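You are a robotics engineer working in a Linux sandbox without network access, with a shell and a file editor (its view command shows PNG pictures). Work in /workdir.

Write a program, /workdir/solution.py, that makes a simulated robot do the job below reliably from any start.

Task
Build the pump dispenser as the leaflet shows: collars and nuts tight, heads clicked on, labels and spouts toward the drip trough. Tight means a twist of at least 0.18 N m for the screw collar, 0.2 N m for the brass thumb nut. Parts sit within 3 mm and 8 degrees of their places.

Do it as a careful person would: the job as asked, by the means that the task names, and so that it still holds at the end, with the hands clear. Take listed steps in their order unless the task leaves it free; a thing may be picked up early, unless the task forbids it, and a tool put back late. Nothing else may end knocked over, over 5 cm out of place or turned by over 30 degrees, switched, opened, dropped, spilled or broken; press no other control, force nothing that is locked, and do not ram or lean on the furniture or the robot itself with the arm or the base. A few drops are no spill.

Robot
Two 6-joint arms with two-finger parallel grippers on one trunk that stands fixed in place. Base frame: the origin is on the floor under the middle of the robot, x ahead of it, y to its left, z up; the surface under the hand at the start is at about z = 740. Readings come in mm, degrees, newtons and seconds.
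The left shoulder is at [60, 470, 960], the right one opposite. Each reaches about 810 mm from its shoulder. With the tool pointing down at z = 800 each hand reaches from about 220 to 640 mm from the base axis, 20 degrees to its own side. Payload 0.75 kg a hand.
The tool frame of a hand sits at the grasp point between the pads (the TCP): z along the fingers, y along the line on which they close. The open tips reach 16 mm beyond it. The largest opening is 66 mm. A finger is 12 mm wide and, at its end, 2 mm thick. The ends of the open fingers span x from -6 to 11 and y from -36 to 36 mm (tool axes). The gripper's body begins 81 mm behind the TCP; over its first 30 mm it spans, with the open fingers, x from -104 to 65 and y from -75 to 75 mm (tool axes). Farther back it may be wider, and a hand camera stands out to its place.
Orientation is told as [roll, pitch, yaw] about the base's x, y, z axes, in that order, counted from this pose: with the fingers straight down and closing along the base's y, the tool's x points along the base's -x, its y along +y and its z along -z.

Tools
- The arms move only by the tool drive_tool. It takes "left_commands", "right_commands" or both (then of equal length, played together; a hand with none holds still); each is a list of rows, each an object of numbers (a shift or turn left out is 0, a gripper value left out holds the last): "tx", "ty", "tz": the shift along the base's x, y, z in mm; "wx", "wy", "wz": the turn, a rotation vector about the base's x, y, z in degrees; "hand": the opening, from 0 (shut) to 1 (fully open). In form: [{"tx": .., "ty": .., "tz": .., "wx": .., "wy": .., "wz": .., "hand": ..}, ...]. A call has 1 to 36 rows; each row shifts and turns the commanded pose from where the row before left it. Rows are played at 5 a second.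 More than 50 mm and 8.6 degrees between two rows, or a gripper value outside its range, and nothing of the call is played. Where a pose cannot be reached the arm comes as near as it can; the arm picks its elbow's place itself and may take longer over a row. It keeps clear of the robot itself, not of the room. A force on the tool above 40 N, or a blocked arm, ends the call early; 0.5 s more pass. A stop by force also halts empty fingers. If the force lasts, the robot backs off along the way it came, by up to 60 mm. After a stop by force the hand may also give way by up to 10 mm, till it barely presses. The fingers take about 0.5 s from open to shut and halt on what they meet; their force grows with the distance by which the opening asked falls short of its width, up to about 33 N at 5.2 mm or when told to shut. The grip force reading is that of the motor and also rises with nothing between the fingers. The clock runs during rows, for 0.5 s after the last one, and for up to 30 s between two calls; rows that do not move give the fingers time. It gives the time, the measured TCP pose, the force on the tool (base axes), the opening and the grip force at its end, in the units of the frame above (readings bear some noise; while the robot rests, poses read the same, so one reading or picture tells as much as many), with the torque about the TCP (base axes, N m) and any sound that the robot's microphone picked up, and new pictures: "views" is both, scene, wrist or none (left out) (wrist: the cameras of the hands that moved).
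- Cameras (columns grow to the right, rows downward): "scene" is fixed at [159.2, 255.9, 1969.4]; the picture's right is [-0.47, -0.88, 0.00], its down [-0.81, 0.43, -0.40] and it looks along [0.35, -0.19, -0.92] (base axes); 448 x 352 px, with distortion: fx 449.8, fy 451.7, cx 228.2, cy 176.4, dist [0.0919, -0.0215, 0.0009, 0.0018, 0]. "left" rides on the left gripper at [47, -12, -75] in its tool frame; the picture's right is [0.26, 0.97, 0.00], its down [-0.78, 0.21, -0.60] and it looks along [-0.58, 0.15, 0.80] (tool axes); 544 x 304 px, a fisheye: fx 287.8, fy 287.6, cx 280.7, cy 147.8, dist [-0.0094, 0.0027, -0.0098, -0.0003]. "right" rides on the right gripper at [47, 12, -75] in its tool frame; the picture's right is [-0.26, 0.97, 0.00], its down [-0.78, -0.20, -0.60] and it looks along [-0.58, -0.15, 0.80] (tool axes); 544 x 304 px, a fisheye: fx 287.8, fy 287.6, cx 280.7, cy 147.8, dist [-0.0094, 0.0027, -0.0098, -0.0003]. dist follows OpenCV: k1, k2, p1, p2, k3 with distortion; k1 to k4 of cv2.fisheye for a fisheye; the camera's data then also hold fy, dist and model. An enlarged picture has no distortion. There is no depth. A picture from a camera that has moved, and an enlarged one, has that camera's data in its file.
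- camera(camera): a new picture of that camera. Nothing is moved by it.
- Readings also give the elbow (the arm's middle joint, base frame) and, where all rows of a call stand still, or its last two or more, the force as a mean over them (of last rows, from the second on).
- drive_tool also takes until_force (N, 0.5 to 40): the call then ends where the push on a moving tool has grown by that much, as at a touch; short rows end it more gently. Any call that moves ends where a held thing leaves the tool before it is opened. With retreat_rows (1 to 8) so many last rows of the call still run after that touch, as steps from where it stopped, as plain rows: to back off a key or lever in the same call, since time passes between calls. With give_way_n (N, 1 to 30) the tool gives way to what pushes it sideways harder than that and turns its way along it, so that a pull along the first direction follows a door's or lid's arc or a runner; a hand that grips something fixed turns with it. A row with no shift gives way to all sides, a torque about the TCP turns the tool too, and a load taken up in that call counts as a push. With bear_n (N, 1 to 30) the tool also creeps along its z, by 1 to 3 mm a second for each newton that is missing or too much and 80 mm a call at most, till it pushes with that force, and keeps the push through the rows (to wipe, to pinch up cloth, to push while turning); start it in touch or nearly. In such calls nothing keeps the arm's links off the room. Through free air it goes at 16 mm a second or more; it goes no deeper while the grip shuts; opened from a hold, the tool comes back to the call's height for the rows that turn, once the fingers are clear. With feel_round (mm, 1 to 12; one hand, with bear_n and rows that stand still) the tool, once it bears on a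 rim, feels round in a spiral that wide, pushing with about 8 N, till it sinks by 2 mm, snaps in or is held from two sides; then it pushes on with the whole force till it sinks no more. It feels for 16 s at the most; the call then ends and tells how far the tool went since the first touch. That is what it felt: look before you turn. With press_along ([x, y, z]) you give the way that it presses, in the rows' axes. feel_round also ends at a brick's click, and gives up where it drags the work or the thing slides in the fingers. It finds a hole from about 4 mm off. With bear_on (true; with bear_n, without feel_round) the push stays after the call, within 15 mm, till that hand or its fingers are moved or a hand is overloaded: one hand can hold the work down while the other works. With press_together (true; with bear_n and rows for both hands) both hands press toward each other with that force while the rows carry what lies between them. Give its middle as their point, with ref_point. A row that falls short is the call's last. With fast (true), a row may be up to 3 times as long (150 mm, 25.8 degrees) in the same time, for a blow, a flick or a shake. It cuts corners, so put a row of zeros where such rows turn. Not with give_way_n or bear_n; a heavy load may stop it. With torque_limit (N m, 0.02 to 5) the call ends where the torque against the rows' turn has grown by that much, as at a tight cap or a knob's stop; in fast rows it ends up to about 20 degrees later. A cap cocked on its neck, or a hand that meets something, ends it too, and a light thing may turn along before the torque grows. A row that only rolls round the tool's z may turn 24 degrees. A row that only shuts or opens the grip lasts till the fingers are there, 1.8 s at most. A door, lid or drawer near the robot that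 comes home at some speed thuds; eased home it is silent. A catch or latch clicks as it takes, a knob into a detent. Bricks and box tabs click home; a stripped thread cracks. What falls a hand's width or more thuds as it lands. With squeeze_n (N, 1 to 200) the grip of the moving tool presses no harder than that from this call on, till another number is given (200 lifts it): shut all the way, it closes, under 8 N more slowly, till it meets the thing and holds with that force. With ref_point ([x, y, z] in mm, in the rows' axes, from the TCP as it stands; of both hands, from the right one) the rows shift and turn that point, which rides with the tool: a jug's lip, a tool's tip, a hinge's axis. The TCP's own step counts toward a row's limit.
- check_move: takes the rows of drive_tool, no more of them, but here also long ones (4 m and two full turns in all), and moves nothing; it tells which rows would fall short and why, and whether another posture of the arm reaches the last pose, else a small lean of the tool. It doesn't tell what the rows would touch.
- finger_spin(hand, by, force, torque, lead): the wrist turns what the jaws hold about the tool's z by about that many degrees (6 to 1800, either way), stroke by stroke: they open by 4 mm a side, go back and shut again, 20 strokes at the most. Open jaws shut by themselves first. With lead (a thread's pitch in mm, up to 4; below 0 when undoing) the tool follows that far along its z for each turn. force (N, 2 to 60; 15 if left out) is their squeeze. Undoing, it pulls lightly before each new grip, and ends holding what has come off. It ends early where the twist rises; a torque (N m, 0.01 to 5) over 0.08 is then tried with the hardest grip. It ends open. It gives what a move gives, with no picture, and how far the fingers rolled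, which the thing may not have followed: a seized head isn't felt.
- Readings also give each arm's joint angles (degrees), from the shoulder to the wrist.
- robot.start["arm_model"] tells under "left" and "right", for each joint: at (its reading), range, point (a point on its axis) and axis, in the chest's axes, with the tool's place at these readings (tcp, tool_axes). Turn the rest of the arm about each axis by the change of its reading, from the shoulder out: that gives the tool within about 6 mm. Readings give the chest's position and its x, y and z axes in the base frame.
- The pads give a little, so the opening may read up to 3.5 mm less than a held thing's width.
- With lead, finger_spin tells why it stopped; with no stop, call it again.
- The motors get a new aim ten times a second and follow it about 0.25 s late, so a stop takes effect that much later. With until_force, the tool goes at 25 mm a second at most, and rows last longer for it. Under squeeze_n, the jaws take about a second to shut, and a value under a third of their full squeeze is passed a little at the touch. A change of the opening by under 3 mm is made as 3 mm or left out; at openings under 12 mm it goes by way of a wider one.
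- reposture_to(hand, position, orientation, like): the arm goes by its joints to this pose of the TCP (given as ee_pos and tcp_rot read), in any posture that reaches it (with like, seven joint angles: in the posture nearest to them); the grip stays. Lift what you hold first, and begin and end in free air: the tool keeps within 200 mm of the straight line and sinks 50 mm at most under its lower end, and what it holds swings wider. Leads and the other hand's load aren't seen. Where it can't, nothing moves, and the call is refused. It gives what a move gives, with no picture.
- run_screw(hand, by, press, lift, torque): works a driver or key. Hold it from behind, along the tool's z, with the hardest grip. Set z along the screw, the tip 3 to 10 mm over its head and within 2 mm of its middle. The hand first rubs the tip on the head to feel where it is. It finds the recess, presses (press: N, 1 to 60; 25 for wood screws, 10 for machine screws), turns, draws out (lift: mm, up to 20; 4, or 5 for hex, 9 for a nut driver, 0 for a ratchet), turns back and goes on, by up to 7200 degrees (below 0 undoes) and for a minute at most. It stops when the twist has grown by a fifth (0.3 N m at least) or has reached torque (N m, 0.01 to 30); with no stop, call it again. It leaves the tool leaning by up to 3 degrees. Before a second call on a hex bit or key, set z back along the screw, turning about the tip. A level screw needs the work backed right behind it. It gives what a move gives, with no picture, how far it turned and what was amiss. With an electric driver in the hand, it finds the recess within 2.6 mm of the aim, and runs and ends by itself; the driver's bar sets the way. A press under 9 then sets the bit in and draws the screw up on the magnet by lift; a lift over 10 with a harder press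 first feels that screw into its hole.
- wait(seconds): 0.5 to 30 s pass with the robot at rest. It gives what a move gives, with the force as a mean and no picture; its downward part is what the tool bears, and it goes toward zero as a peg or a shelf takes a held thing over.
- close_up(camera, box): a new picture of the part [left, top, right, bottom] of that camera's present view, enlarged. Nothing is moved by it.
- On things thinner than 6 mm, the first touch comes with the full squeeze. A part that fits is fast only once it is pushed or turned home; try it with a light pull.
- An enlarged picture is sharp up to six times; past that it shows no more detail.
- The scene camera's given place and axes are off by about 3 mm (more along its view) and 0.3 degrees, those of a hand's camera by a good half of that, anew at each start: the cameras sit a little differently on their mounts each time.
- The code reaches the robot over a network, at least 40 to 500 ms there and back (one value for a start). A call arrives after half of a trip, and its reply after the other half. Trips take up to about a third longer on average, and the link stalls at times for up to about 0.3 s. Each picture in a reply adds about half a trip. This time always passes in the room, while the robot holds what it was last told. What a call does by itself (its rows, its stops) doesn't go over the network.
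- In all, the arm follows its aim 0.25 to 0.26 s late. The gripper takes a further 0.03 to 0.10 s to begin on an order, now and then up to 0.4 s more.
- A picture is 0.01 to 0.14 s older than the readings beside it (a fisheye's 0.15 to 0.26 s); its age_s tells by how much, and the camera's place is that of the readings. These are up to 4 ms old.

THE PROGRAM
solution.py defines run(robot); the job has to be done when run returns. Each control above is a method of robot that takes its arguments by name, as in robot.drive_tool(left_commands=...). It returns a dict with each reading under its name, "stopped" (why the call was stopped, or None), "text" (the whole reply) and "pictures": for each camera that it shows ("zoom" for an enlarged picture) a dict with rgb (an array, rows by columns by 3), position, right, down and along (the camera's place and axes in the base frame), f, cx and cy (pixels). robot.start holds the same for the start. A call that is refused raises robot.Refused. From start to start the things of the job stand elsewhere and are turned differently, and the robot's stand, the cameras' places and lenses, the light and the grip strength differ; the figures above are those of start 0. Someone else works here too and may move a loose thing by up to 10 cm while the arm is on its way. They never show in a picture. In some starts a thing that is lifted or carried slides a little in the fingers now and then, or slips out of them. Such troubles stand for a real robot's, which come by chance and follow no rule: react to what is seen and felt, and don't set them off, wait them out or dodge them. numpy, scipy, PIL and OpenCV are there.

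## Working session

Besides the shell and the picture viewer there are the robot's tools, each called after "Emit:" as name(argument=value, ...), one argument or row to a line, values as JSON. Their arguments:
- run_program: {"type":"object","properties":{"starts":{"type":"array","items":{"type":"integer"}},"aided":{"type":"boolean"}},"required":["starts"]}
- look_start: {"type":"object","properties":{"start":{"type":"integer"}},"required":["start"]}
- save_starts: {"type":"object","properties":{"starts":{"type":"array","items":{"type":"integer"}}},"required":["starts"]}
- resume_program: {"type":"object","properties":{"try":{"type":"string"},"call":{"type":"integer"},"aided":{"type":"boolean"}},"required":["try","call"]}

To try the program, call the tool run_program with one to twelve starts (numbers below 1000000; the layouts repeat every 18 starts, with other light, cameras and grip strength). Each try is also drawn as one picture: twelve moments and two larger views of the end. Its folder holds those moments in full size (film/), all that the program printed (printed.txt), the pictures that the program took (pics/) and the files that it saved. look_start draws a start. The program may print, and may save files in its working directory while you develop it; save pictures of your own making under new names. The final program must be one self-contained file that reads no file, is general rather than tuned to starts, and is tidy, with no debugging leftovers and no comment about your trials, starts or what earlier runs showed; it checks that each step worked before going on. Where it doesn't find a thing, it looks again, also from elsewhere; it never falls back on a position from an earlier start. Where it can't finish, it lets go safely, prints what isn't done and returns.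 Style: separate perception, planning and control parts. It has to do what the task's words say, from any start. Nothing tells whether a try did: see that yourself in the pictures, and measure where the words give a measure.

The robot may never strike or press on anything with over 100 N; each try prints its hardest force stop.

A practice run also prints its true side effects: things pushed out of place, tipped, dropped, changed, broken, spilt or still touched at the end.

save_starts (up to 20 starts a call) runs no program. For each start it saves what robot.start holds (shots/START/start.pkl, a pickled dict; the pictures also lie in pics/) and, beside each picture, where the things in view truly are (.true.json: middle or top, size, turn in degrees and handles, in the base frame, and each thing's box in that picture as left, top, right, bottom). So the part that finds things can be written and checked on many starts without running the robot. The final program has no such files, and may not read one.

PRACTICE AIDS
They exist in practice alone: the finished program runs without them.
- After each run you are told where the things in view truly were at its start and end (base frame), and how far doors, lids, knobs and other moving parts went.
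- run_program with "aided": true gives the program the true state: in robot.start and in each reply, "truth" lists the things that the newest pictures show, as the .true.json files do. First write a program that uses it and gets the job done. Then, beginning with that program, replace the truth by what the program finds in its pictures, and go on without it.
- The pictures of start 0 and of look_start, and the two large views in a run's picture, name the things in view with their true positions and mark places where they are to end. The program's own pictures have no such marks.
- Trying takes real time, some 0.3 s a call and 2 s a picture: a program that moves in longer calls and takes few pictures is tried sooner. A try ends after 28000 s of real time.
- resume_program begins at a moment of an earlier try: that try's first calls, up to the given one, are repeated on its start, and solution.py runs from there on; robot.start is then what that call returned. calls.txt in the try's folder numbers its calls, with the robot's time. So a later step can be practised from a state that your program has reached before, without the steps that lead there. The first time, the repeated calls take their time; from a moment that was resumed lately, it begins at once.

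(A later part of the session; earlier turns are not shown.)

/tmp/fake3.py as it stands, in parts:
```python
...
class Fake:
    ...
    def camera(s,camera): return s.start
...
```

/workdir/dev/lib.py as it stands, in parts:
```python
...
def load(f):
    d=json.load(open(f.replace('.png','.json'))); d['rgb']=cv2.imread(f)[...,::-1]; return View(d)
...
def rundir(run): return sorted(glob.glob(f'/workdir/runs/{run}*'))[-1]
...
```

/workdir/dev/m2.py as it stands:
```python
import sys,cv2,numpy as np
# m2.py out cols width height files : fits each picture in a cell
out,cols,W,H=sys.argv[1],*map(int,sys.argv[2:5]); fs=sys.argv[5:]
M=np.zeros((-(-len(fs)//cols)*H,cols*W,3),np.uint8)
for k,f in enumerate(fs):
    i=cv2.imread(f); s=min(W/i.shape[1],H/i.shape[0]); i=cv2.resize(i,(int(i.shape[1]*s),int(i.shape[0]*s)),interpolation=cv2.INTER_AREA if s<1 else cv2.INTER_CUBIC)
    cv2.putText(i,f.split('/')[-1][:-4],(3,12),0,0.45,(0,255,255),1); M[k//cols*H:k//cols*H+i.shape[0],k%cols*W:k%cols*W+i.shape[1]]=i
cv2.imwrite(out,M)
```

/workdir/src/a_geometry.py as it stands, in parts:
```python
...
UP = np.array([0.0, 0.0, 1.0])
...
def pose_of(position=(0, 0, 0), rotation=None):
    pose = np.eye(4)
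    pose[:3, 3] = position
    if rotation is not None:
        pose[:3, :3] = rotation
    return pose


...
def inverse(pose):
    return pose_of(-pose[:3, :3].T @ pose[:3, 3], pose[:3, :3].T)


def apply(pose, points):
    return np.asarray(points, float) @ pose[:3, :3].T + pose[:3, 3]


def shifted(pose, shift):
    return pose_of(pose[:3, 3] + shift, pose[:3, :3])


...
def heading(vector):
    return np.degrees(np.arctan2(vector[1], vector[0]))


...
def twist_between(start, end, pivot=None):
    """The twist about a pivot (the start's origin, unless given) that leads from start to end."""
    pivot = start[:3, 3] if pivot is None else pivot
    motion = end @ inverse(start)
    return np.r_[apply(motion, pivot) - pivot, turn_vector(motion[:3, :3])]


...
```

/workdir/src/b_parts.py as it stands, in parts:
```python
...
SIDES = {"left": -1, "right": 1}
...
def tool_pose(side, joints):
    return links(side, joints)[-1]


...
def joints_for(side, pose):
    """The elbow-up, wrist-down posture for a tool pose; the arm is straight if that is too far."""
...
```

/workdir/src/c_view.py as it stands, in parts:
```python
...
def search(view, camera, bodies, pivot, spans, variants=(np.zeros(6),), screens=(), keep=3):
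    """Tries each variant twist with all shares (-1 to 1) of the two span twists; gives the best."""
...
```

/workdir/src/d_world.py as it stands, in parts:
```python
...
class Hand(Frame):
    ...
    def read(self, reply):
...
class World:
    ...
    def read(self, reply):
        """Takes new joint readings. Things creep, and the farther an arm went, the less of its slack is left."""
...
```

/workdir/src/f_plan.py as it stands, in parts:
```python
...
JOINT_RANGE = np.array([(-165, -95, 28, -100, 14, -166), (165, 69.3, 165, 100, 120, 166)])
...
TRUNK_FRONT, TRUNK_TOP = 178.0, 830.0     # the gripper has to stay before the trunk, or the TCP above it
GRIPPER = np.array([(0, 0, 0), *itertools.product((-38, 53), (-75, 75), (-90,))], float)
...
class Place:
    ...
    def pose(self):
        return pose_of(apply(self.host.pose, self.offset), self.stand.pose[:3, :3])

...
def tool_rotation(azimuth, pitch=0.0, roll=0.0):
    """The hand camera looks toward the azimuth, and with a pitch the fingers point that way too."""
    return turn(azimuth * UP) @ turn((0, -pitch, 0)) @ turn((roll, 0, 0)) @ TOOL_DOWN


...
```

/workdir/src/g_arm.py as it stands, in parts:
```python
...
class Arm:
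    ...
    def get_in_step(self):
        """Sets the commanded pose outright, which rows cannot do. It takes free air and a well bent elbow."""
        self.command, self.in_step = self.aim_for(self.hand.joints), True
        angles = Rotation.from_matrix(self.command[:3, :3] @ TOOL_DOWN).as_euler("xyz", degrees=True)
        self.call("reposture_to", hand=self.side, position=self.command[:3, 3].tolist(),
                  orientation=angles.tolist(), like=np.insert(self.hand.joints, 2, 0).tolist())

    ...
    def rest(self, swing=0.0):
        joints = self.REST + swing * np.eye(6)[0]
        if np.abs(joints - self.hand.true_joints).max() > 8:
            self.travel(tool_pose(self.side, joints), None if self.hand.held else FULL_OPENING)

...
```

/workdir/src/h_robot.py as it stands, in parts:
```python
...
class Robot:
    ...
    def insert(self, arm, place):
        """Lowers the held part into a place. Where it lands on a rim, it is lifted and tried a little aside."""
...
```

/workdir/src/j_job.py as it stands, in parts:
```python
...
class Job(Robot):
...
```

```bash
cd /workdir && cat > dev/cams.py <<'E'
# cams.py run from to : tool pose (as read) at each picture of a final-build run
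import sys; sys.path.insert(0,'/workdir/dev')
from lib import *
d=rundir(sys.argv[1]); a,b=map(int,sys.argv[2:4])
calls=[l.split() for l in open(d+'/calls.txt') if l[0].isdigit()]
pics=sorted(glob.glob(d+'/pics/*.png'),key=lambda f:int(f.split('/')[-1].split('_')[0]))
first={s:[f for f in pics if f.endswith(f'000_{s}.png')] for s in SIDES}
pics=[f for f in pics if not f.split('/')[-1].startswith('000')]
def mount(s):
    k=SIDES[s]; R=np.column_stack([(-.26*k,.97,0),(-.78,-.205*k,-.6),(-.58,-.15*k,.8)])
    return pose_of((47,12*k,-75),Rotation.from_matrix(R).as_matrix())
shots=[c for c in calls if c[3] in('camera','close_up')]
print(len(shots),len(pics))
for c,f in zip(shots,pics):
    if a<=int(c[0])<=b:
        s=f.split('_')[-1][:-4]
        if s in SIDES:
            T=load(f).pose@inverse(mount(s)); print(c[0],c[1],f.split('/')[-1],T[:3,3].round(),'J',joints_for(s,T).round())
        else: print(c[0],c[1],f.split('/')[-1])
E
ls runs/042_start96/pics | wc -l; ls runs/042_start96/pics | tail -4; head -3 runs/042_start96/calls.txt; sed -n 815,976p runs/042_start96/calls.txt | awk '{printf "%s:%s:%s ", $1,$2,substr($4,1,3)}'; echo; python dev/cams.py 042_start96 800 975
```

```text
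514
992_right.json
992_right.png
997_right.json
997_right.png
1 1.0 s reposture_to
2 2.0 s reposture_to
3 5.5 s drive_tool
815:1599.2:dri 816:1600.7:dri 817:1601.9:dri 818:1604.2:dri 819:1605.3:dri 820:1607.3:dri 821:1607.6:cam 822:1613.4:dri 823:1615.0:dri 824:1618.9:dri 825:1620.6:dri 826:1620.9:cam 827:1623.5:dri 828:1623.8:cam 829:1626.0:dri 830:1626.3:cam 831:1628.2:dri 832:1628.5:cam 833:1630.0:dri 834:1630.4:cam 835:1631.7:dri 836:1633.8:dri 837:1638.6:dri 838:1639.0:cam 839:1641.5:dri 840:1642.7:dri 841:1644.9:dri 842:1645.2:cam 843:1649.7:dri 844:1652.3:dri 845:1652.6:cam 846:1655.1:dri 847:1655.5:cam 848:1657.7:dri 849:1658.0:cam 850:1659.9:dri 851:1662.0:dri 852:1667.3:dri 853:1667.6:cam 854:1670.4:dri 855:1671.7:dri 856:1673.9:dri 857:1674.2:cam 858:1679.6:dri 859:1682.2:dri 860:1682.5:cam 861:1685.0:dri 862:1685.4:cam 863:1687.6:dri 864:1687.9:cam 865:1689.6:dri 866:1689.9:cam 867:1691.3:dri 868:1693.3:dri 869:1698.6:dri 870:1699.0:cam 871:1700.8:dri 872:1704.6:dri 873:1705.7:rep 874:1709.1:dri 875:1713.0:dri 876:1714.0:rep 877:1717.3:dri 878:1721.2:dri 879:1722.3:rep 880:1725.5:dri 881:1729.5:dri 882:1730.5:rep 883:1733.7:dri 884:1737.6:dri 885:1738.7:rep 886:1742.7:dri 887:1743.0:cam 888:1744.9:dri 889:1749.0:dri 890:1750.0:rep 891:1754.1:dri 892:1754.4:cam 893:1756.4:dri 894:1760.5:dri 895:1761.5:rep 896:1765.6:dri 897:1765.9:cam 898:1767.8:dri 899:1771.7:dri 900:1772.8:rep 901:1776.9:dri 902:1777.3:cam 903:1779.2:dri 904:1783.3:dri 905:1784.4:rep 906:1788.5:dri 907:1788.8:cam 908:1790.8:dri 909:1794.7:dri 910:1795.7:rep 911:1799.7:dri 912:1800.0:cam 913:1802.0:dri 914:1805.9:dri 915:1806.9:rep 916:1811.0:dri 917:1811.3:cam 918:1813.7:dri 919:1817.8:dri 920:1818.8:rep 921:1822.8:dri 922:1823.2:cam 923:1825.2:dri 924:1829.2:dri 925:1830.3:rep 926:1834.4:dri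 927:1834.7:cam 928:1836.5:dri 929:1840.6:dri 930:1841.7:rep 931:1845.7:dri 932:1846.0:cam 933:1847.8:dri 934:1851.7:dri 935:1852.8:rep 936:1856.9:dri 937:1857.2:cam 938:1859.1:dri 939:1863.2:dri 940:1864.3:rep 941:1868.3:dri 942:1868.7:cam 943:1870.6:dri 944:1874.7:dri 945:1875.8:rep 946:1879.8:dri 947:1880.2:cam 948:1881.9:dri 949:1885.8:dri 950:1886.9:rep 951:1890.9:dri 952:1891.3:cam 953:1893.3:dri 954:1897.5:dri 955:1898.5:rep 956:1902.4:dri 957:1902.7:cam 958:1904.3:dri 959:1908.3:dri 960:1909.3:rep 961:1913.1:dri 962:1913.5:cam 963:1915.3:dri 964:1919.3:dri 965:1920.5:rep 966:1924.6:dri 967:1929.7:dri 968:1930.0:cam 969:1932.7:dri 970:1934.0:dri 971:1936.0:dri 972:1936.4:cam 973:1941.9:dri 974:1943.3:dri 
254 254
804 1577.9 866_left.png [430.  70. 893.] J [ 46.  43.  55.   3.  81. 160.]
821 1607.6 883_left.png [428.  75. 915.] J [46. 43. 52.  2. 87. 29.]
826 1620.9 889_right.png [ 545. -213.  804.] J [27. 49. 63.  2. 67. 25.]
828 1623.8 891_right.png [ 545. -214.  782.] J [27. 50. 64.  2. 64. 25.]
830 1626.3 893_right.png [ 544. -215.  763.] J [27. 52. 64.  2. 63. 25.]
832 1628.5 895_right.png [ 547. -214.  765.] J [27. 52. 63.  2. 62. 24.]
834 1630.4 897_right.png [ 547. -215.  764.] J [27. 52. 64.  2. 62. 24.]
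838 1639.0 901_right.png [326.   7. 784.] J [60. 50. 65.  2. 64. 57.]
842 1645.2 905_right.png [330.   6. 794.] J [60. 50. 63.  2. 67. 57.]
845 1652.6 908_right.png [ 474. -278.  805.] J [24. 32. 94.  2. 52. 50.]
847 1655.5 910_right.png [ 474. -279.  783.] J [24. 35. 94.  2. 50. 50.]
849 1658.0 912_right.png [ 475. -279.  763.] J [24. 38. 94.  2. 48. 50.]
853 1667.6 916_right.png [305.  66. 784.] J [65. 62. 40.  2. 77. 90.]
857 1674.2 920_right.png [309.  63. 794.] J [64. 62. 38.  2. 79. 90.]
860 1682.5 923_right.png [ 563. -122.  802.] J [  37.   48.   69.  -11.   40. -153.]
862 1685.4 925_right.png [ 572. -122.  783.] J [  37.   51.   66.  -12.   39. -153.]
864 1687.9 927_right.png [ 578. -117.  762.] J [  36.   55.   63.  -11.   39. -153.]
866 1689.9 929_right.png [ 581. -118.  763.] J [  36.   55.   63.  -11.   38. -153.]
870 1699.0 934_right.png [280. 135. 793.] J [  76.   65.   36.  -20.   66. -116.]
887 1743.0 951_right.png [295. 123. 775.] J [  71.   57.   56.  -14.   45. -146.]
892 1754.4 956_right.png [287. 126. 787.] J [  72.   56.   57.  -14.   45. -144.]
897 1765.9 961_right.png [292. 127. 786.] J [  72.   56.   56.  -15.   45. -143.]
902 1777.3 966_right.png [287. 129. 788.] J [  72.   56.   55.  -14.   47. -144.]
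907 1788.8 972_right.png [290. 128. 787.] J [  72.   57.   54.  -15.   48. -142.]
912 1800.0 977_right.png [289. 125. 786.] J [  72.   57.   54.  -15.   48. -142.]
917 1811.3 982_right.png [289. 128. 789.] J [  73.   57.   53.  -15.   49. -142.]
922 1823.2 987_right.png [290. 127. 787.] J [  73.   58.   51.  -15.   51. -141.]
927 1834.7 992_right.png [289. 127. 787.] J [  73.   58.   51.  -15.   52. -141.]
932 1846.0 997_right.png [291. 129. 787.] J [  73.   59.   49.  -16.   52. -140.]
937 1857.2 1002_right.png [288. 128. 788.] J [  73.   58.   50.  -16.   53. -141.]
942 1868.7 1007_right.png [289. 129. 789.] J [  73.   59.   49.  -16.   54. -140.]
947 1880.2 1012_right.png [289. 127. 786.] J [  73.   60.   48.  -15.   55. -140.]
952 1891.3 1018_right.png [289. 129. 787.] J [  73.   60.   47.  -16.   56. -140.]
957 1902.7 1023_right.png [289. 128. 787.] J [  73.   60.   47.  -16.   56. -140.]
962 1913.5 1028_right.png [284. 127. 789.] J [  74.   60.   47.  -16.   57. -140.]
968 1930.0 1034_right.png [387.   9. 794.] J [48. 50. 67. 27. 54. 96.]
972 1936.4 1038_right.png [399.  -4. 793.] J [47. 49. 68. 27. 54. 95.]
```

```bash
cd /workdir && for s in 88 102 104; do echo $s; grep reposture runs/042_start$s/calls.txt; done; n=$(grep reposture runs/042_start88/calls.txt | tail -1 | cut -d' ' -f1); sed -n $((n-22)),$((n+12))p runs/042_start88/calls.txt | awk '{printf "%s:%s:%s ", $1,$2,substr($4,1,3)}'; echo; python dev/cams.py 042_start88 $((n-25)) $((n+14)); n=$(grep reposture runs/042_start102/calls.txt | tail -1 | cut -d' ' -f1); sed -n $((n-12)),$((n+8))p runs/042_start102/calls.txt | awk '{printf "%s:%s:%s ", $1,$2,substr($4,1,3)}'; echo; python dev/cams.py 042_start102 $((n-12)) $((n+10))
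```

```text
88
1 0.9 s reposture_to
2 1.7 s reposture_to
74 132.2 s reposture_to
102
1 0.9 s reposture_to
2 1.8 s reposture_to
630 1062.0 s reposture_to
645 1098.0 s reposture_to
104
1 0.9 s reposture_to
2 1.8 s reposture_to
168 285.4 s reposture_to
181 309.2 s reposture_to
558 949.6 s reposture_to
817 1411.9 s reposture_to
52:88.1:dri 53:88.2:cam 54:90.7:dri 55:90.8:cam 56:92.9:dri 57:93.0:cam 58:94.1:dri 59:95.9:dri 60:99.7:dri 61:99.8:cam 62:102.4:dri 63:103.4:dri 64:105.4:dri 65:105.5:cam 66:111.3:dri 67:112.5:dri 68:117.3:dri 69:119.7:dri 70:119.7:cam 71:122.6:dri 72:127.8:dri 73:131.4:dri 74:132.2:rep 75:135.6:dri 76:135.7:cam 77:138.5:dri 78:144.3:dri 79:146.3:dri 80:148.3:dri 81:148.4:cam 82:152.9:dri 83:154.9:dri 84:155.0:cam 85:157.5:dri 86:157.6:cam 
250 250
50 80.5 061_left.png [358. 548. 783.] J [-18.  28. 113.   6.  62.  11.]
53 88.2 065_right.png [422.  -2. 807.] J [54. 51. 59. -5. 59. 35.]
55 90.8 067_right.png [427.  -3. 782.] J [53. 54. 58. -5. 57. 35.]
57 93.0 070_right.png [431.   1. 764.] J [53. 57. 55. -6. 57. 35.]
61 99.8 075_right.png [325.  12. 783.] J [64. 46. 74. -9. 51. 47.]
65 105.5 080_right.png [328.   2. 792.] J [63. 44. 76. -8. 52. 48.]
70 119.7 087_left.png [553. 103. 840.] J [ 33.  54.  46.  13.  68. -53.]
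76 135.7 095_left.png [553. 101. 836.] J [ 33.  55.  46.  13.  68. -53.]
81 148.4 101_left.png [485. 233. 847.] J [ 24.  28.  94.  17.  48. -66.]
84 155.0 105_left.png [345. 379. 886.] J [ 18.  -1. 127.   0.  53.  18.]
86 157.6 107_left.png [347. 378. 864.] J [ 18.   2. 128.   0.  49.  18.]
88 159.3 109_left.png [347. 378. 850.] J [ 18.   4. 129.   0.  46.  18.]
633:1066.9:clo 634:1067.7:clo 635:1073.3:dri 636:1075.8:dri 637:1075.9:cam 638:1081.0:dri 639:1082.3:dri 640:1082.4:clo 641:1083.2:clo 642:1090.0:dri 643:1091.7:dri 644:1097.1:dri 645:1098.0:rep 646:1101.8:dri 647:1103.3:dri 648:1107.8:dri 649:1109.9:dri 650:1110.0:cam 651:1112.4:dri 652:1112.5:cam 653:1114.6:dri 
287 287
633 1066.9 689_zoom.png
634 1067.7 690_zoom.png
637 1075.9 693_left.png [305.  59. 805.] J [60. 36. 86. -2. 57. 85.]
640 1082.4 696_zoom.png
641 1083.2 697_zoom.png
650 1110.0 706_right.png [324.  39. 777.] J [51. 57. 60. 40. 65. 76.]
652 1112.5 709_right.png [315.  47. 761.] J [51. 59. 60. 44. 65. 70.]
654 1114.7 711_right.png [310.  54. 750.] J [52. 62. 58. 44. 64. 71.]
```

```bash
cd /workdir && grep -h "out of reach" runs/0[2-4]*/log.txt | grep ">" | cut -c1-330 | head -30; grep -l "out of reach" runs/0[2-4]*/log.txt
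```

```text
 182   300   > drive_tool {'squeeze_n': 200} left hand out of reach, approached as far as the arm can: row 1 (row 1: the arm can't take that pose from this posture; short by 0.0 mm and 3.0 degrees)
 298   546   > drive_tool  right hand out of reach, approached as far as the arm can: row 4 (row 4: the arm would meet the robot's body; short by 6.0 mm and 0.0 degrees)
runs/023_start87/log.txt
runs/040_start74/log.txt
```

```bash
cd /workdir && rm -f view/a.png; python dev/m2.py view/a.png 2 544 304 runs/042_start88/pics/087_left.png runs/042_start88/pics/095_left.png runs/042_start96/pics/934_right.png runs/042_start96/pics/951_right.png; ls runs/042_start88/film; sed -n 1,30p runs/042_start88/calls.txt | tail -2; dev/lg 040_start74 292 300 200
```

```text
00_0s.png
01_53s.png
02_91s.png
03_153s.png
04_248s.png
05_349s.png
06_544s.png
07_712s.png
08_878s.png
09_1087s.png
10_1274s.png
11_1541s.png
29 47.0 s camera
30 49.4 s drive_tool
 292   533   move r 16 err [0.5 0.3 0.5 0.1 0.  0.1]  
 293   533   look 0.2s  colla 0.80 d0.1/0.1 | nut73 hea87
 294   535   opening 0 200 31.4 31.7
 295   537   move r 24 err [ 0.3  0.3 -0.7  0.  -0.2 -0.2]  
 296   543   move r 314 err [-0.5  2.3  2.3  0.1 -0.1 -0.3]  
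 297   543   look 0.4s  colla 0.81 d1.8/5.1 | sta62 tro76 col86
 298   546   > drive_tool  right hand out of reach, approached as far as the arm can: row 4 (row 4: the arm would meet the robot's body; short by 6.0 mm and 0.0 degrees)
 298   546 SETBACK the right arm stopped: out of reach
 298   546 RECOVER ck []
 299   550   move r 352 err [ 0.7  3.1 13.2  2.1 -1.3 -0.2]  
```

View /workdir/view/a.png

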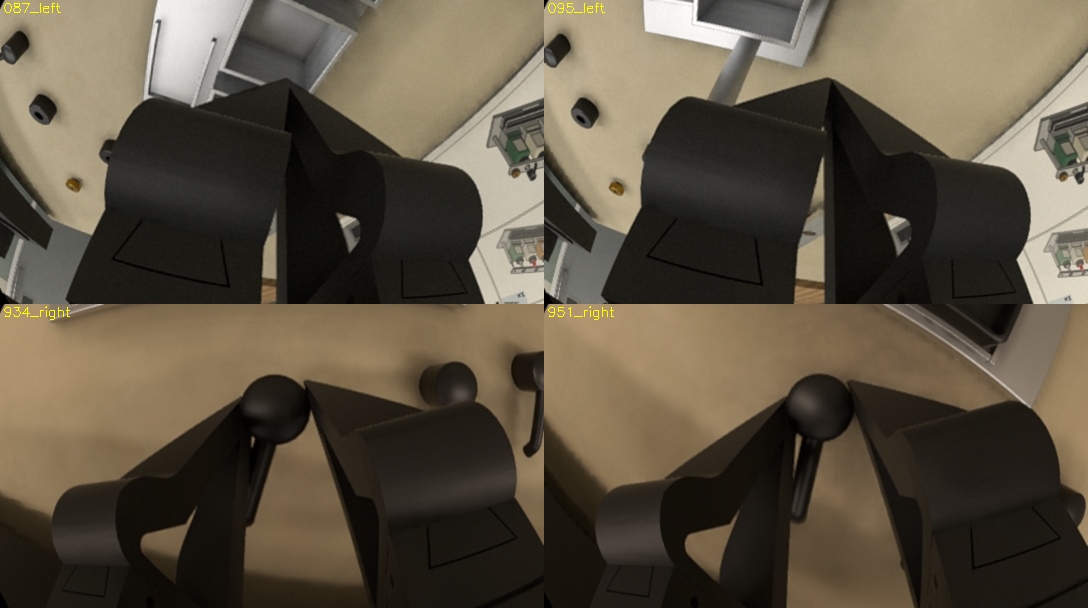

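```bash
cd /workdir && cat > solution.py <<'E'
def run(robot):
    print("\n".join(l for l in robot.start["text"].split("\n") if not l.startswith(("right_","chest")))[:1200])
    robot.camera(camera="left"); robot.close_up(camera="scene", box=[110,70,290,210])
E
grep -h "force on the tool" runs/0[2-4]*/log.txt | grep ">" | cut -c1-200; grep -l "force on the tool" runs/0[2-4]*/log.txt; grep -h "blocked" runs/0[2-4]*/log.txt | grep ">" | cut -c1-200;  grep -l "blocked" runs/0[2-4]*/log.txt
```

```text
 122   215   > drive_tool {'squeeze_n': 200} stopped in row 1 (left hand): the force on the tool passed its limit at 40 N (the readings are from after the stop); the commanded pose is now the measured
 165   277   > drive_tool  stopped in row 8 (right hand): the force on the tool passed its limit at 40 N (the readings are from after the stop); the commanded pose is now the measured one
 193   325   > drive_tool  stopped in row 6 (right hand): the force on the tool passed its limit at 45 N (the readings are from after the stop); the commanded pose is now the measured one
  77   134   > drive_tool {'squeeze_n': 200} stopped in row 1 (left hand): the force on the tool passed its limit at 40 N (the readings are from after the stop); the commanded pose is now the measured
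 435   727   > drive_tool  stopped in row 8 (left hand): the force on the tool passed its limit at 52 N (the readings are from after the stop); the commanded pose is now the measured one
runs/030_start87/log.txt
runs/034_start61/log.txt
runs/037_start55/log.txt
runs/037_start58/log.txt
  80   146   > drive_tool  stopped in row 8 (right hand): the arm was blocked (hand on something outside); the commanded pose is now the measured one
  95   176   > drive_tool  stopped in row 8 (right hand): the arm was blocked; the commanded pose is now the measured one
 103   190   > drive_tool  stopped in row 8 (right hand): the arm was blocked (hand on something outside); the commanded pose is now the measured one
 129   238   > drive_tool  stopped in row 8 (right hand): the arm was blocked; the commanded pose is now the measured one
 135   250   > drive_tool  stopped in row 8 (right hand): the arm was blocked (hand on something outside); the commanded pose is now the measured one
 143   264   > drive_tool  stopped in row 10 (right hand): the arm was blocked (hand on something outside); the commanded pose is now the measured one
runs/033_start43/log.txt
```

Emit:
resume_program(
  try="042_start88",
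  call=72,
)

```text
start 88: the program ran to its end; ended at 128 s after 2 calls; force stops 1, the hardest at 77 N; side effects: none; picture: runs/043_start88/film.png
truly, at the start (base frame, mm): dispenser stand middle [534.0, 94.0, 812.0], turned -93.0 degrees; drip trough middle [395.0, 141.0, 749.0], turned -87.0 degrees; shampoo flask middle [334.0, 169.0, 793.0], turned -79.0 degrees; dip tube middle [644.0, 432.0, 821.0], turned -97.0 degrees; conditioner flask middle [524.0, 310.0, 793.0], turned -106.0 degrees; dip tube middle [637.0, 372.0, 821.0], turned -97.0 degrees; body wash flask middle [458.0, 456.0, 793.0], turned -49.0 degrees; dip tube middle [630.0, 313.0, 821.0], turned -97.0 degrees; locking bar middle [629.0, -240.0, 762.0], turned -96.0 degrees; screw collar middle [343.0, -78.0, 748.0], turned -56.0 degrees; pump head middle [412.0, -7.0, 751.0], turned -66.0 degrees; screw collar middle [434.0, -119.0, 748.0], turned -66.0 degrees; pump head middle [510.0, -107.0, 751.0], turned -68.0 degrees; screw collar middle [544.0, -280.0, 748.0], turned -125.0 degrees; pump head middle [435.0, -229.0, 751.0], turned -87.0 degrees; brass thumb nut middle [340.0, -262.0, 747.0], turned -110.0 degrees
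truly, at the end (base frame, mm): dispenser stand middle [487.0, 178.0, 812.0], turned -87.0 degrees; drip trough middle [346.0, 539.0, 749.0], turned 33.0 degrees; shampoo flask middle [334.0, 169.0, 793.0], turned -79.0 degrees; dip tube middle [644.0, 432.0, 821.0], turned -97.0 degrees; conditioner flask middle [345.0, 379.0, 793.0], turned -106.0 degrees; dip tube middle [637.0, 372.0, 821.0], turned -97.0 degrees; body wash flask middle [458.0, 456.0, 793.0], turned -49.0 degrees; dip tube middle [630.0, 313.0, 821.0], turned -97.0 degrees; locking bar middle [629.0, -240.0, 762.0], turned -96.0 degrees; screw collar middle [343.0, -78.0, 748.0], turned -56.0 degrees; pump head middle [314.0, 0.0, 751.0], turned -66.0 degrees; screw collar middle [434.0, -119.0, 748.0], turned -66.0 degrees; pump head middle [510.0, -107.0, 751.0], turned -68.0 degrees; screw collar middle [544.0, -280.0, 748.0], turned -125.0 degrees; pump head middle [435.0, -229.0, 751.0], turned -87.0 degrees; brass thumb nut middle [340.0, -262.0, 747.0], turned -110.0 degrees
time: 127.8
left_ee_pos: [465.6, 237.5, 783.2]
left_tcp_rot: [1.2, -14.3, -85.5]
left_ft_force: [-3.2, 1.1, 0.6]
left_torque: [0.08, 0.09, 0.0]
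left_width: 0.0
left_gripper_force: 0.1
left_joint angles: [24.8, 33.5, 0.0, 98.5, 18.0, 41.3, -73.5]
left_elbow: [255.0, 380.2, 1177.1]
left joints allow a turn about the tool's z of: [100.0, -250.0]
stops so far: 1, the hardest at 77 N
stopped in row 24 (left hand): the force on the tool passed its limit at 77 N (the readings are from after the stop); the commanded pose is now the measured one
```

```bash
cd /workdir && rm -f view/a.png; ls runs/043_start88/pics runs/043_start88/film | tail -24 | tr '\n' ' '; python dev/m2.py view/a.png 2 640 420 $(ls -t runs/043_start88/pics/*.png | head -2); cat > dev/drags.py <<'E'
import glob,re,sys
for f in sorted(glob.glob('/workdir/runs/'+sys.argv[1]+'/log.txt')):
    L=open(f).read().split('\n')
    for i,l in enumerate(L):
        if ' DRAG ' in l:
            out=[f.split('/')[3],l[11:]]
            for m in L[i+1:i+16]:
                if 'touch' in m or '>' in m: out.append('\n      '+m[11:150])
                if '  stand [' in m: out.append('\n      '+m[11:]); break
            print(*out)
E
python dev/drags.py '04[01]*' | cut -c1-130 | grep -v "move . [0-9] touch" | head -100
```

```text
runs/043_start88/film: 00_0s.png 01_11s.png 02_26s.png 03_33s.png 04_47s.png 05_60s.png 06_75s.png 07_86s.png 08_96s.png 09_102s.png 10_117s.png 11_128s.png  runs/043_start88/pics: 093_left.json 093_left.png 094_zoom.json 094_zoom.png 040_start100 DRAG left [592.6  94.2 739.9] -15 [-153.7  111.7    0. ] tilt 24 y -1 
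        move l 210 touch err [-1.2 -0.3  1.8  0.   0.2  0.4] [14.6, -11.8, -2.2] tw 0.22 
        move l 19 touch err [-1.1  1.1  0.5 -0.1  0.2  0.2] [-6.0, 3.3, 3.4] tw 0.01 
        stand [433.1 203.8 739.9] -16 -32
040_start116 DRAG left [601.8  39.1 740. ] -1 [-275.8   89.6    0. ] tilt 40 y -1 
        move l 303 touch err [ 6.2 -1.2  5.2 -2.3  0.6  2.7] [17.6, -8.3, 3.0] tw 0.10 
        move l 20 touch err [-2.4  0.2 -3.1  0.4  0.4  0. ] [-4.1, 5.1, 2.6] tw 0.06 
        stand [329.9 125.7 739.9] -2 -17
040_start123 DRAG left [579.2  87.3 740. ] 0 [-180.    0.    0.] tilt 24 y -0 
        move l 200 touch err [-0.4 -0.5  2.1 -2.   1.7  2.7] [19.1, -7.3, 1.9] tw -0.07 
        move l 20 touch err [ 0.2 -0.4 -1.1  0.2 -0.1 -0. ] [-4.5, 5.7, 2.0] tw 0.13 
        stand [391.6  95.3 739.9] -2 43
040_start123 DRAG left [391.4  96.  739.9] -2 [-8.4 79.6  0. ] tilt 8 y -4 
        move l 86 touch err [ -3.  -15.6  10.8  -0.1  -2.3  -3.4] [-0.8, -18.6, 5.9] tw 0.18 
        move l 22 touch err [-1.7  0.3 -0.   0.   0.3 -0.1] [-6.1, 4.3, 2.1] tw 0.00 
        stand [381.6 164.9 739.9] 1 -16
040_start42 DRAG left [574.9  65.2 740. ] 8 [-237.8   77.3    0. ] tilt 24 y -2 
        move l 264 touch err [ 5.1 -1.8  5.  -2.1  0.8  2.7] [16.9, -8.4, 2.4] tw 0.11 
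        move l 21 touch err [-0.5 -1.3 -1.6 -0.1  0.2  0.1] [-4.4, 3.9, 2.5] tw 0.03 
        stand [337.2 141.5 740. ] 10 -18
040_start45 DRAG left [583.2 133.5 739.9] 22 [-133.8  148.6    0. ] tilt 16 y -3 
        move l 209 touch err [ 7.  -8.4 18.1  1.6 -3.8 -4.9] [10.0, -14.1, 21.5] tw -0.72 
        move l 32 touch err [  4.9 -11.4  22.4  -1.   -2.7  -0.9] [-19.3, 5.1, 26.4] tw 0.13 
        stand [457.1 273.4 739.9] 22 -12
040_start45 DRAG left [537.3 223.3 740. ] 39 [-80.3  89.2   0. ] tilt 8 y -4 
        move l 125 touch err [ 10.4 -12.   13.8   0.5  -3.2  -2.3] [13.6, -16.7, 8.7] tw 0.08 
        move l 24 touch err [ 0.1  1.6 -0.6 -0.1 -0.3 -0. ] [-7.1, 3.9, 1.5] tw -0.10 
        stand [467.9 298.5 740. ] 47 -1
040_start45 DRAG left [467.9 298.5 740. ] 47 [-11.8  16.2   0. ] tilt 8 y -4 
        move l 36 touch err [ 7.1 -0.7  5.5  1.3 -1.5 -1.9] [15.0, -13.7, 3.4] tw 0.15 
        move l 21 touch err [-0.2  0.1 -0.8  0.1  0.1 -0.3] [-6.8, 3.4, 1.8] tw -0.18 
        stand [454.9 312.9 740. ] 49 -18
040_start57 DRAG left [586.3 107.4 739.9] -1 [-153.7  111.7    0. ] tilt 24 y -1 
        move l 206 touch err [ 4.1 -0.8  3.5 -0.7 -0.   1.5] [12.1, -11.9, 2.6] tw 0.14 
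        move l 21 touch err [-0.6 -0.4 -2.1  0.1  0.3 -0.1] [-5.1, 3.9, 2.5] tw -0.01 
        stand [433.3 216.5 739.9] 0 -19
040_start65 DRAG left [596.8  87.7 739.9] -16 [-60.   0.   0.] tilt 32 y -0 
        move l 79 touch err [ 0.6  0.5  2.  -1.3  1.1  1.3] [20.4, -6.9, 1.6] tw -0.23 
        move l 20 touch err [ 0.2  0.4 -0.8 -0.1  0.4  0.4] [-8.9, 6.7, 3.0] tw 0.08 
        stand [532.6  92.6 739.9] -18 114
040_start65 DRAG left [532.5  94.2 739.9] -18 [-93.7 104.    0. ] tilt 16 y -0 
        move l 178 touch err [ -8.5  15.2 -14.4   2.5   2.8   0.1] [5.8, -4.1, -3.4] tw -0.01 
        move l 24 touch err [ 1.1  0.1 -1.2 -0.1  0.3  0.2] [0.0, 1.4, -3.9] tw -0.07 
        stand [430.8 214.4 739.8] -18 -45
040_start65 DRAG left [497.1 124.4 740. ] -16 [-52.9  72.8   0. ] tilt 0 y -0 
        move l 96 touch err [  5.2 -14.3  13.3  -0.5  -2.9  -1.9] [11.6, -18.5, 6.8] tw 0.10 
        move l 25 touch err [-0.3  0.9 -2.6  0.2 -0.   0.2] [-8.4, 5.6, 1.7] tw -0.14 
        stand [447.1 178.7 740. ] -17 -5
040_start67 DRAG left [575.4  27.8 740. ] -4 [-153.9  170.9    0. ] tilt 40 y -0 
        move l 244 touch err [ 2.5 -4.8  6.1 -2.6  0.4  2.1] [13.2, -13.6, 1.9] tw 0.15 
        move l 21 touch err [-1.4 -1.1 -1.6 -0.2  0.2 -0.2] [-3.6, 5.4, 3.1] tw 0.04 
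        stand [427.2 193.5 740. ] -2 -10
040_start74 DRAG left [527.5 119.5 740. ] 4 [-152.2   49.4    0. ] tilt 8 y -1 
        move l 162 touch err [18.8 -2.5 17.8 -3.1 -2.5  2.5] [21.1, -5.4, 8.3] tw -0.06 
        move l 27 touch err [-1.1 -0.7 -0.3 -0.1  0.1 -0.1] [-5.4, 4.3, 1.2] tw 0.06 
        stand [401.5 153.6 739.9] 19 19
040_start74 DRAG left [401.5 153.6 739.9] 19 [-49.7   5.2   0. ] tilt 0 y -1 
        move l 58 touch err [12.8  2.3  9.2 -1.6 -0.6  3.5] [16.8, 2.3, 7.6] tw 0.12 
        move l 21 touch err [-1.6  0.9 -1.   0.3 -0.1  0.1] [-5.9, 4.5, 2.4] tw 0.12 
        stand [362.5 154.  739.9] 20 -7
040_start76 DRAG left [585.5  37.6 740.1] -32 [-97.1  70.5   0. ] tilt 40 y 0 
        move l 137 touch err [ 3.3 -0.6  4.3 -1.4  0.3  1.7] [15.6, -11.3, -0.8] tw -0.06 
        move l 21 touch err [ 0.5 -0.  -0.5  0.1 -0.1 -0. ] [-4.5, 2.4, 2.7] tw 0.09 
        stand [489.4 109.2 740. ] -24 65
040_start76 DRAG left [489.4 109.2 740. ] -24 [-77.9  45.    0. ] tilt 0 y -0 
        move l 108 touch err [ 1.6 -1.2 -0.6 -0.5  0.2  1.2] [18.8, -11.4, -1.6] tw -0.03 
        move l 19 touch err [-0.6  0.7 -1.1  0.3  0.2  0.2] [-6.7, 5.1, 2.4] tw 0.09 
        stand [407.6 157.5 740. ] -23 -24
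040_start90 DRAG left [577.6  55.1 740. ] 5 [-186.1  135.2    0. ] tilt 32 y -1 
        move l 245 touch err [ 4.4 -2.2  4.6 -1.8  0.2  2.5] [15.6, -12.4, 1.9] tw 0.17 
        move l 21 touch err [ 0.  -0.3 -1.4  0.4  0.2  0.2] [-3.7, 3.8, 2.0] tw 0.01 
        stand [392.1 186.3 740. ] 7 -20
040_start97 DRAG right [610.  -96.8 739.9] -14 [-220.    0.    0.] tilt 32 y 1 
        move r 234 touch err [ 5.3 -1.3  5.8  3.1  1.3 -4.3] [19.8, 5.7, 5.5] tw -0.18 
        move r 21 touch err [-0.3 -1.3 -1.3 -0.1 -0.1 -0.3] [-4.9, -6.4, 3.2] tw -0.06 
        stand [390.2 -98.3 739.9] -13 199
040_start97 DRAG left [390.2 -98.3 739.9] -13 [  0. 260.   0.] tilt 24 y -3 
        move l 277 touch err [-0.1 -2.9 -0.5  1.3 -1.6 -3.5] [5.0, -17.8, 0.8] tw -0.13 
        move l 20 touch err [ 0.5  0.1 -2.3  0.  -0.  -0.4] [-5.1, 4.5, 2.2] tw -0.15 
        stand [398.3 165.5 739.9] 0 -7
041_start68 DRAG left [607.  131.2 739.9] -27 [-146.2   65.1    0. ] tilt 24 y -0 
        move l 183 touch err [-2.8  0.7 -2.9 -0.1  0.9  0.6] [13.5, -4.6, -0.9] tw 0.04 
        move l 19 touch err [-0.9 -0.  -2.   0.2  0.3 -0.4] [-7.0, 3.2, 1.7] tw 0.02 
        stand [451.2 201.5 739.8] -31 -33
041_start70 DRAG left [532.3  93.5 740. ] -3 [-80.  138.6   0. ] tilt 16 y -3 
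        move l 162 touch err [ -1.4 -23.3  16.8   0.1  -3.4  -4.5] [6.5, -18.9, 9.5] tw 0.02 
        move l 22 touch err [-0.3  3.6  1.9  0.  -0.2  0.2] [-5.9, 5.2, 4.0] tw -0.12 
        stand [468.2 205.1 739.9] 3 18
041_start70 DRAG left [466.7 204.9 739.9] 3 [-50.   0.   0.] tilt 0 y -0 
        move l 64 touch err [ 6.2 -1.5  5.9 -1.9 -0.   2. ] [18.7, -1.2, 1.6] tw -0.11 
        move l 19 touch err [-1.7 -0.3 -0.3 -0.1  0.3  0.3] [-7.0, 3.2, 2.1] tw 0.11 
        stand [418.1 209.8 739.9] 0 -25
041_start71 DRAG left [537.6  55.1 739.8] -6 [-120.4  133.8    0. ] tilt 24 y -0 
        move l 197 touch err [ 1.4 -3.   2.3 -1.   0.4  1.3] [13.3, -15.6, -0.3] tw 0.20 
        move l 21 touch err [ 0.1 -0.5 -1.6  0.3  0.2 -0.3] [-4.1, 4.2, 2.0] tw 0.04 
        stand [418.  186.6 739.8] -6 -16
041_start73 DRAG left [592.8  43.2 739.9] -18 [-84.3  93.6   0. ] tilt 40 y -2 
        move l 143 touch err [ 4.2 -0.9  3.7  1.1 -1.4 -1. ] [12.7, -12.9, -0.8] tw 0.13 
        move l 20 touch err [ 0.4  1.  -1.7 -0.  -0.1  0.2] [-6.8, 3.5, 2.8] tw -0.03 
        stand [508.4 136.  739.9] -15 71
```

View /workdir/view/a.png

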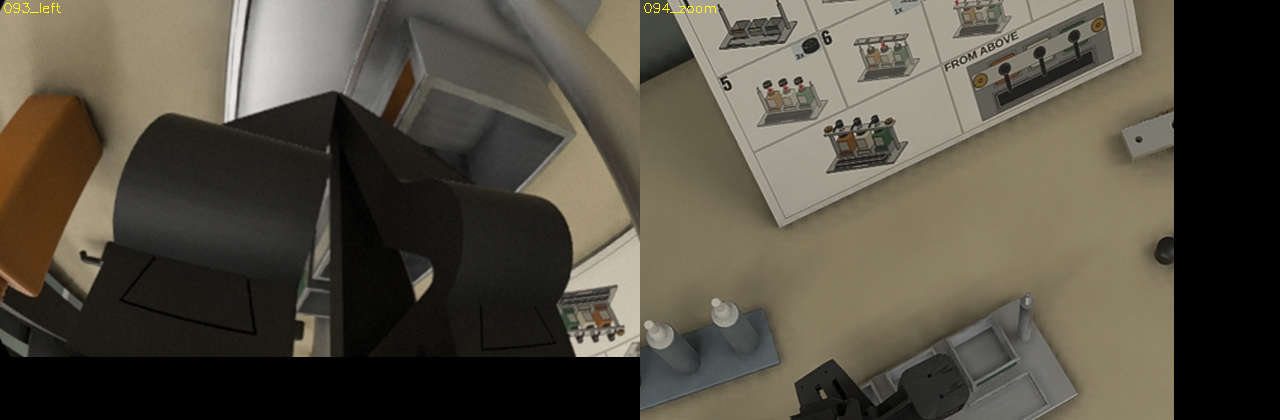

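```bash
cd /workdir; cat src/*.py > solution.py && cat >> solution.py <<'E'


def run(robot):
    import pickle, re
    job = Job(robot); out = []
    for arm in job.arms.values():
        arm.get_in_step()
    for arm in job.arms.values():
        arm.rest(-40)
    def probe(arm, tool, way):
        j = joints_for(arm.side, tool)
        high = joints_for(arm.side, shifted(tool, 100 * UP))
        poses = [arm.command] + [tool_pose(arm.side, q) for q in np.linspace(arm.hand.joints, high, 5)[1:]] + [tool]
        rows = [dict(zip(arm.ROW_KEYS, twist_between(a, b).tolist())) for a, b in zip(poses, poses[1:])]
        rows += [dict(zip(arm.ROW_KEYS, way))] * 30
        return robot.check_move(**{arm.side + "_commands": rows})["text"]
    arm = job.arms["right"]
    print(probe(arm, tool_pose("right", np.array([72., 57, 54, -15, 48, -142])), (0, 0, -1.))[:700])
    rng = np.random.default_rng(0)
    while len(out) < 700:
        arm = job.arms["left" if len(out) % 2 else "right"]
        y, z = rng.uniform(-260, 260), rng.choice([752, 752, 752, 770, 800, 830])
        tool = pose_of((340, y, z), tool_rotation(rng.uniform(0, 360), rng.choice([0, 0, 12, -12, 24, -24, 36, 46, -38])))
        js = [joints_for(arm.side, shifted(tool, (-d, 0, 0))) for d in (0, 150)]
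        if any(np.any(j < JOINT_RANGE[0]) or np.any(j > JOINT_RANGE[1]) for j in js) or abs(js[0][5] - js[1][5]) > 90:
            continue
        out.append((arm.side, tool, probe(arm, tool, (-5., 0, 0))))
    pickle.dump(out, open("probes.pkl", "wb"))
E
```

```text
(no output)
```

Emit:
run_program(
  starts=[96],
  aided=true,
)

```text
start 96: the program ran to its end; ended at 248 s after 705 calls; force stops 0; side effects: none; picture: runs/044_start96/film.png
truly, at the start (base frame, mm): dispenser stand middle [575.0, 65.0, 812.0], turned -82.0 degrees; drip trough middle [431.0, 36.0, 749.0], turned -104.0 degrees; shampoo flask middle [429.0, 203.0, 793.0], turned -81.0 degrees; dip tube middle [567.0, 392.0, 821.0], turned -73.0 degrees; conditioner flask middle [469.0, 299.0, 793.0], turned -62.0 degrees; dip tube middle [584.0, 335.0, 821.0], turned -73.0 degrees; body wash flask middle [459.0, 393.0, 793.0], turned -127.0 degrees; dip tube middle [602.0, 277.0, 821.0], turned -73.0 degrees; locking bar middle [617.0, -271.0, 762.0], turned -87.0 degrees; screw collar middle [390.0, -129.0, 748.0], turned -72.0 degrees; pump head middle [570.0, -110.0, 751.0], turned -102.0 degrees; screw collar middle [458.0, -164.0, 748.0], turned -66.0 degrees; pump head middle [525.0, -218.0, 751.0], turned -87.0 degrees; screw collar middle [356.0, -204.0, 748.0], turned -108.0 degrees; pump head middle [455.0, -280.0, 751.0], turned -85.0 degrees; brass thumb nut middle [421.0, -345.0, 747.0], turned -82.0 degrees
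truly, at the end (base frame, mm): dispenser stand middle [575.0, 65.0, 812.0], turned -82.0 degrees; drip trough middle [431.0, 36.0, 749.0], turned -104.0 degrees; shampoo flask middle [429.0, 203.0, 793.0], turned -81.0 degrees; dip tube middle [567.0, 392.0, 821.0], turned -73.0 degrees; conditioner flask middle [469.0, 299.0, 793.0], turned -62.0 degrees; dip tube middle [584.0, 335.0, 821.0], turned -73.0 degrees; body wash flask middle [459.0, 393.0, 793.0], turned -127.0 degrees; dip tube middle [602.0, 277.0, 821.0], turned -73.0 degrees; locking bar middle [617.0, -271.0, 762.0], turned -87.0 degrees; screw collar middle [390.0, -129.0, 748.0], turned -72.0 degrees; pump head middle [570.0, -110.0, 751.0], turned -102.0 degrees; screw collar middle [458.0, -164.0, 748.0], turned -66.0 degrees; pump head middle [525.0, -218.0, 751.0], turned -87.0 degrees; screw collar middle [356.0, -204.0, 748.0], turned -108.0 degrees; pump head middle [455.0, -280.0, 751.0], turned -85.0 degrees; brass thumb nut middle [421.0, -345.0, 747.0], turned -82.0 degrees
right hand would fall short: row 9, 10, 11, 12, 13, 14, 15, 16, 17, 18, 19, 20, 21, 22, 23, 24, 25, 26, 27, 28, 29, 30, 31, 32, 33, 34, 35 (row 9: the arm would meet the robot's body; short by 3.0 mm and 0.0 degrees; no clear posture reaches the last pose from here; it does with the tool turned by [10.0, 9.0, 6.0] degrees about the base axes)
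```

```bash
cd /workdir && cat > dev/trunk.py <<'E'
import sys,re,collections; sys.path.insert(0,'/workdir/dev')
from lib import *
P=pickle.load(open(rundir('044_start96')+'/probes.pkl','rb'))
D=[]; why=collections.Counter()
for side,tool,text in P:
    m=re.search(r'\(row (\d+): ([^;]*); short by ([\d.]+)',text)
    why[m[2] if m else text[:40]]+=1
    if m and 'body' in m[2]: D.append((side,tool,(int(m[1])-5)*5-float(m[3]),True))
    elif not m: D.append((side,tool,150,False))
if __name__=='__main__':
    print(why)
    rows=[]
    for side,tool,d,hit in D:
        t=shifted(tool,(-d,0,0)); mine=max(apply(t,GRIPPER)[:,0].min()-TRUNK_FRONT,t[2,3]-TRUNK_TOP)
        if hit: rows.append((round(mine),side[0],*t[:3,3].round(),round(heading(-t[:3,0])),round(np.degrees(np.arcsin(-t[2,0])))))
    rows.sort(reverse=True)
    print(np.percentile([r[0] for r in rows],[0,5,25,50,75,90,95,100]),len(rows))
    for r in rows[:40]: print(*r)
E
python dev/trunk.py
```

```text
Counter({"the arm would meet the robot's body": 678, 'every row is in reach': 22})
[-33.   -30.   -19.    -8.     0.    13.    37.15 138.  ] 678
138 l 401.0 -31.0 752.0 180 -38
120 l 398.0 191.0 752.0 -167 -38
105 r 380.0 23.0 770.0 -170 -38
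86 l 354.0 187.0 800.0 -176 -38
79 l 330.0 -74.0 770.0 -179 -24
78 l 330.0 127.0 752.0 -178 -24
75 r 330.0 -160.0 770.0 -176 -24
72 r 307.0 -178.0 752.0 179 -12
72 l 308.0 114.0 752.0 -178 -12
71 r 331.0 -218.0 752.0 171 -24
71 l 331.0 87.0 752.0 -171 -24
70 l 330.0 167.0 752.0 172 -24
69 l 308.0 112.0 752.0 176 -12
67 l 308.0 258.0 752.0 -174 -12
66 l 308.0 56.0 752.0 173 -12
63 l 308.0 204.0 752.0 -170 -12
63 l 308.0 -17.0 752.0 -171 -12
62 l 340.0 -34.0 800.0 -167 -38
62 l 329.0 182.0 752.0 -164 -24
61 l 340.0 -14.0 770.0 165 -38
60 l 340.0 -42.0 752.0 165 -38
59 r 339.0 -243.0 752.0 165 -38
59 r 308.0 2.0 752.0 168 -12
53 l 325.0 -17.0 752.0 -158 -24
52 r 336.0 106.0 752.0 -159 -38
51 r 324.0 -68.0 752.0 -157 -24
50 l 305.0 219.0 752.0 162 -12
47 l 304.0 74.0 752.0 -158 -12
44 l 303.0 144.0 752.0 157 -12
43 r 331.0 -17.0 770.0 -154 -38
42 r 319.0 22.0 770.0 150 -24
41 r 302.0 -229.0 752.0 155 -12
41 l 318.0 -86.0 752.0 150 -24
38 r 300.0 -68.0 752.0 153 -12
37 r 327.0 -42.0 752.0 150 -38
36 r 317.0 17.0 752.0 -1 46
34 r 324.0 100.0 770.0 -147 -38
31 l 296.0 120.0 752.0 -149 -12
30 l 321.0 47.0 800.0 145 -38
29 l 320.0 -14.0 770.0 -144 -38
```

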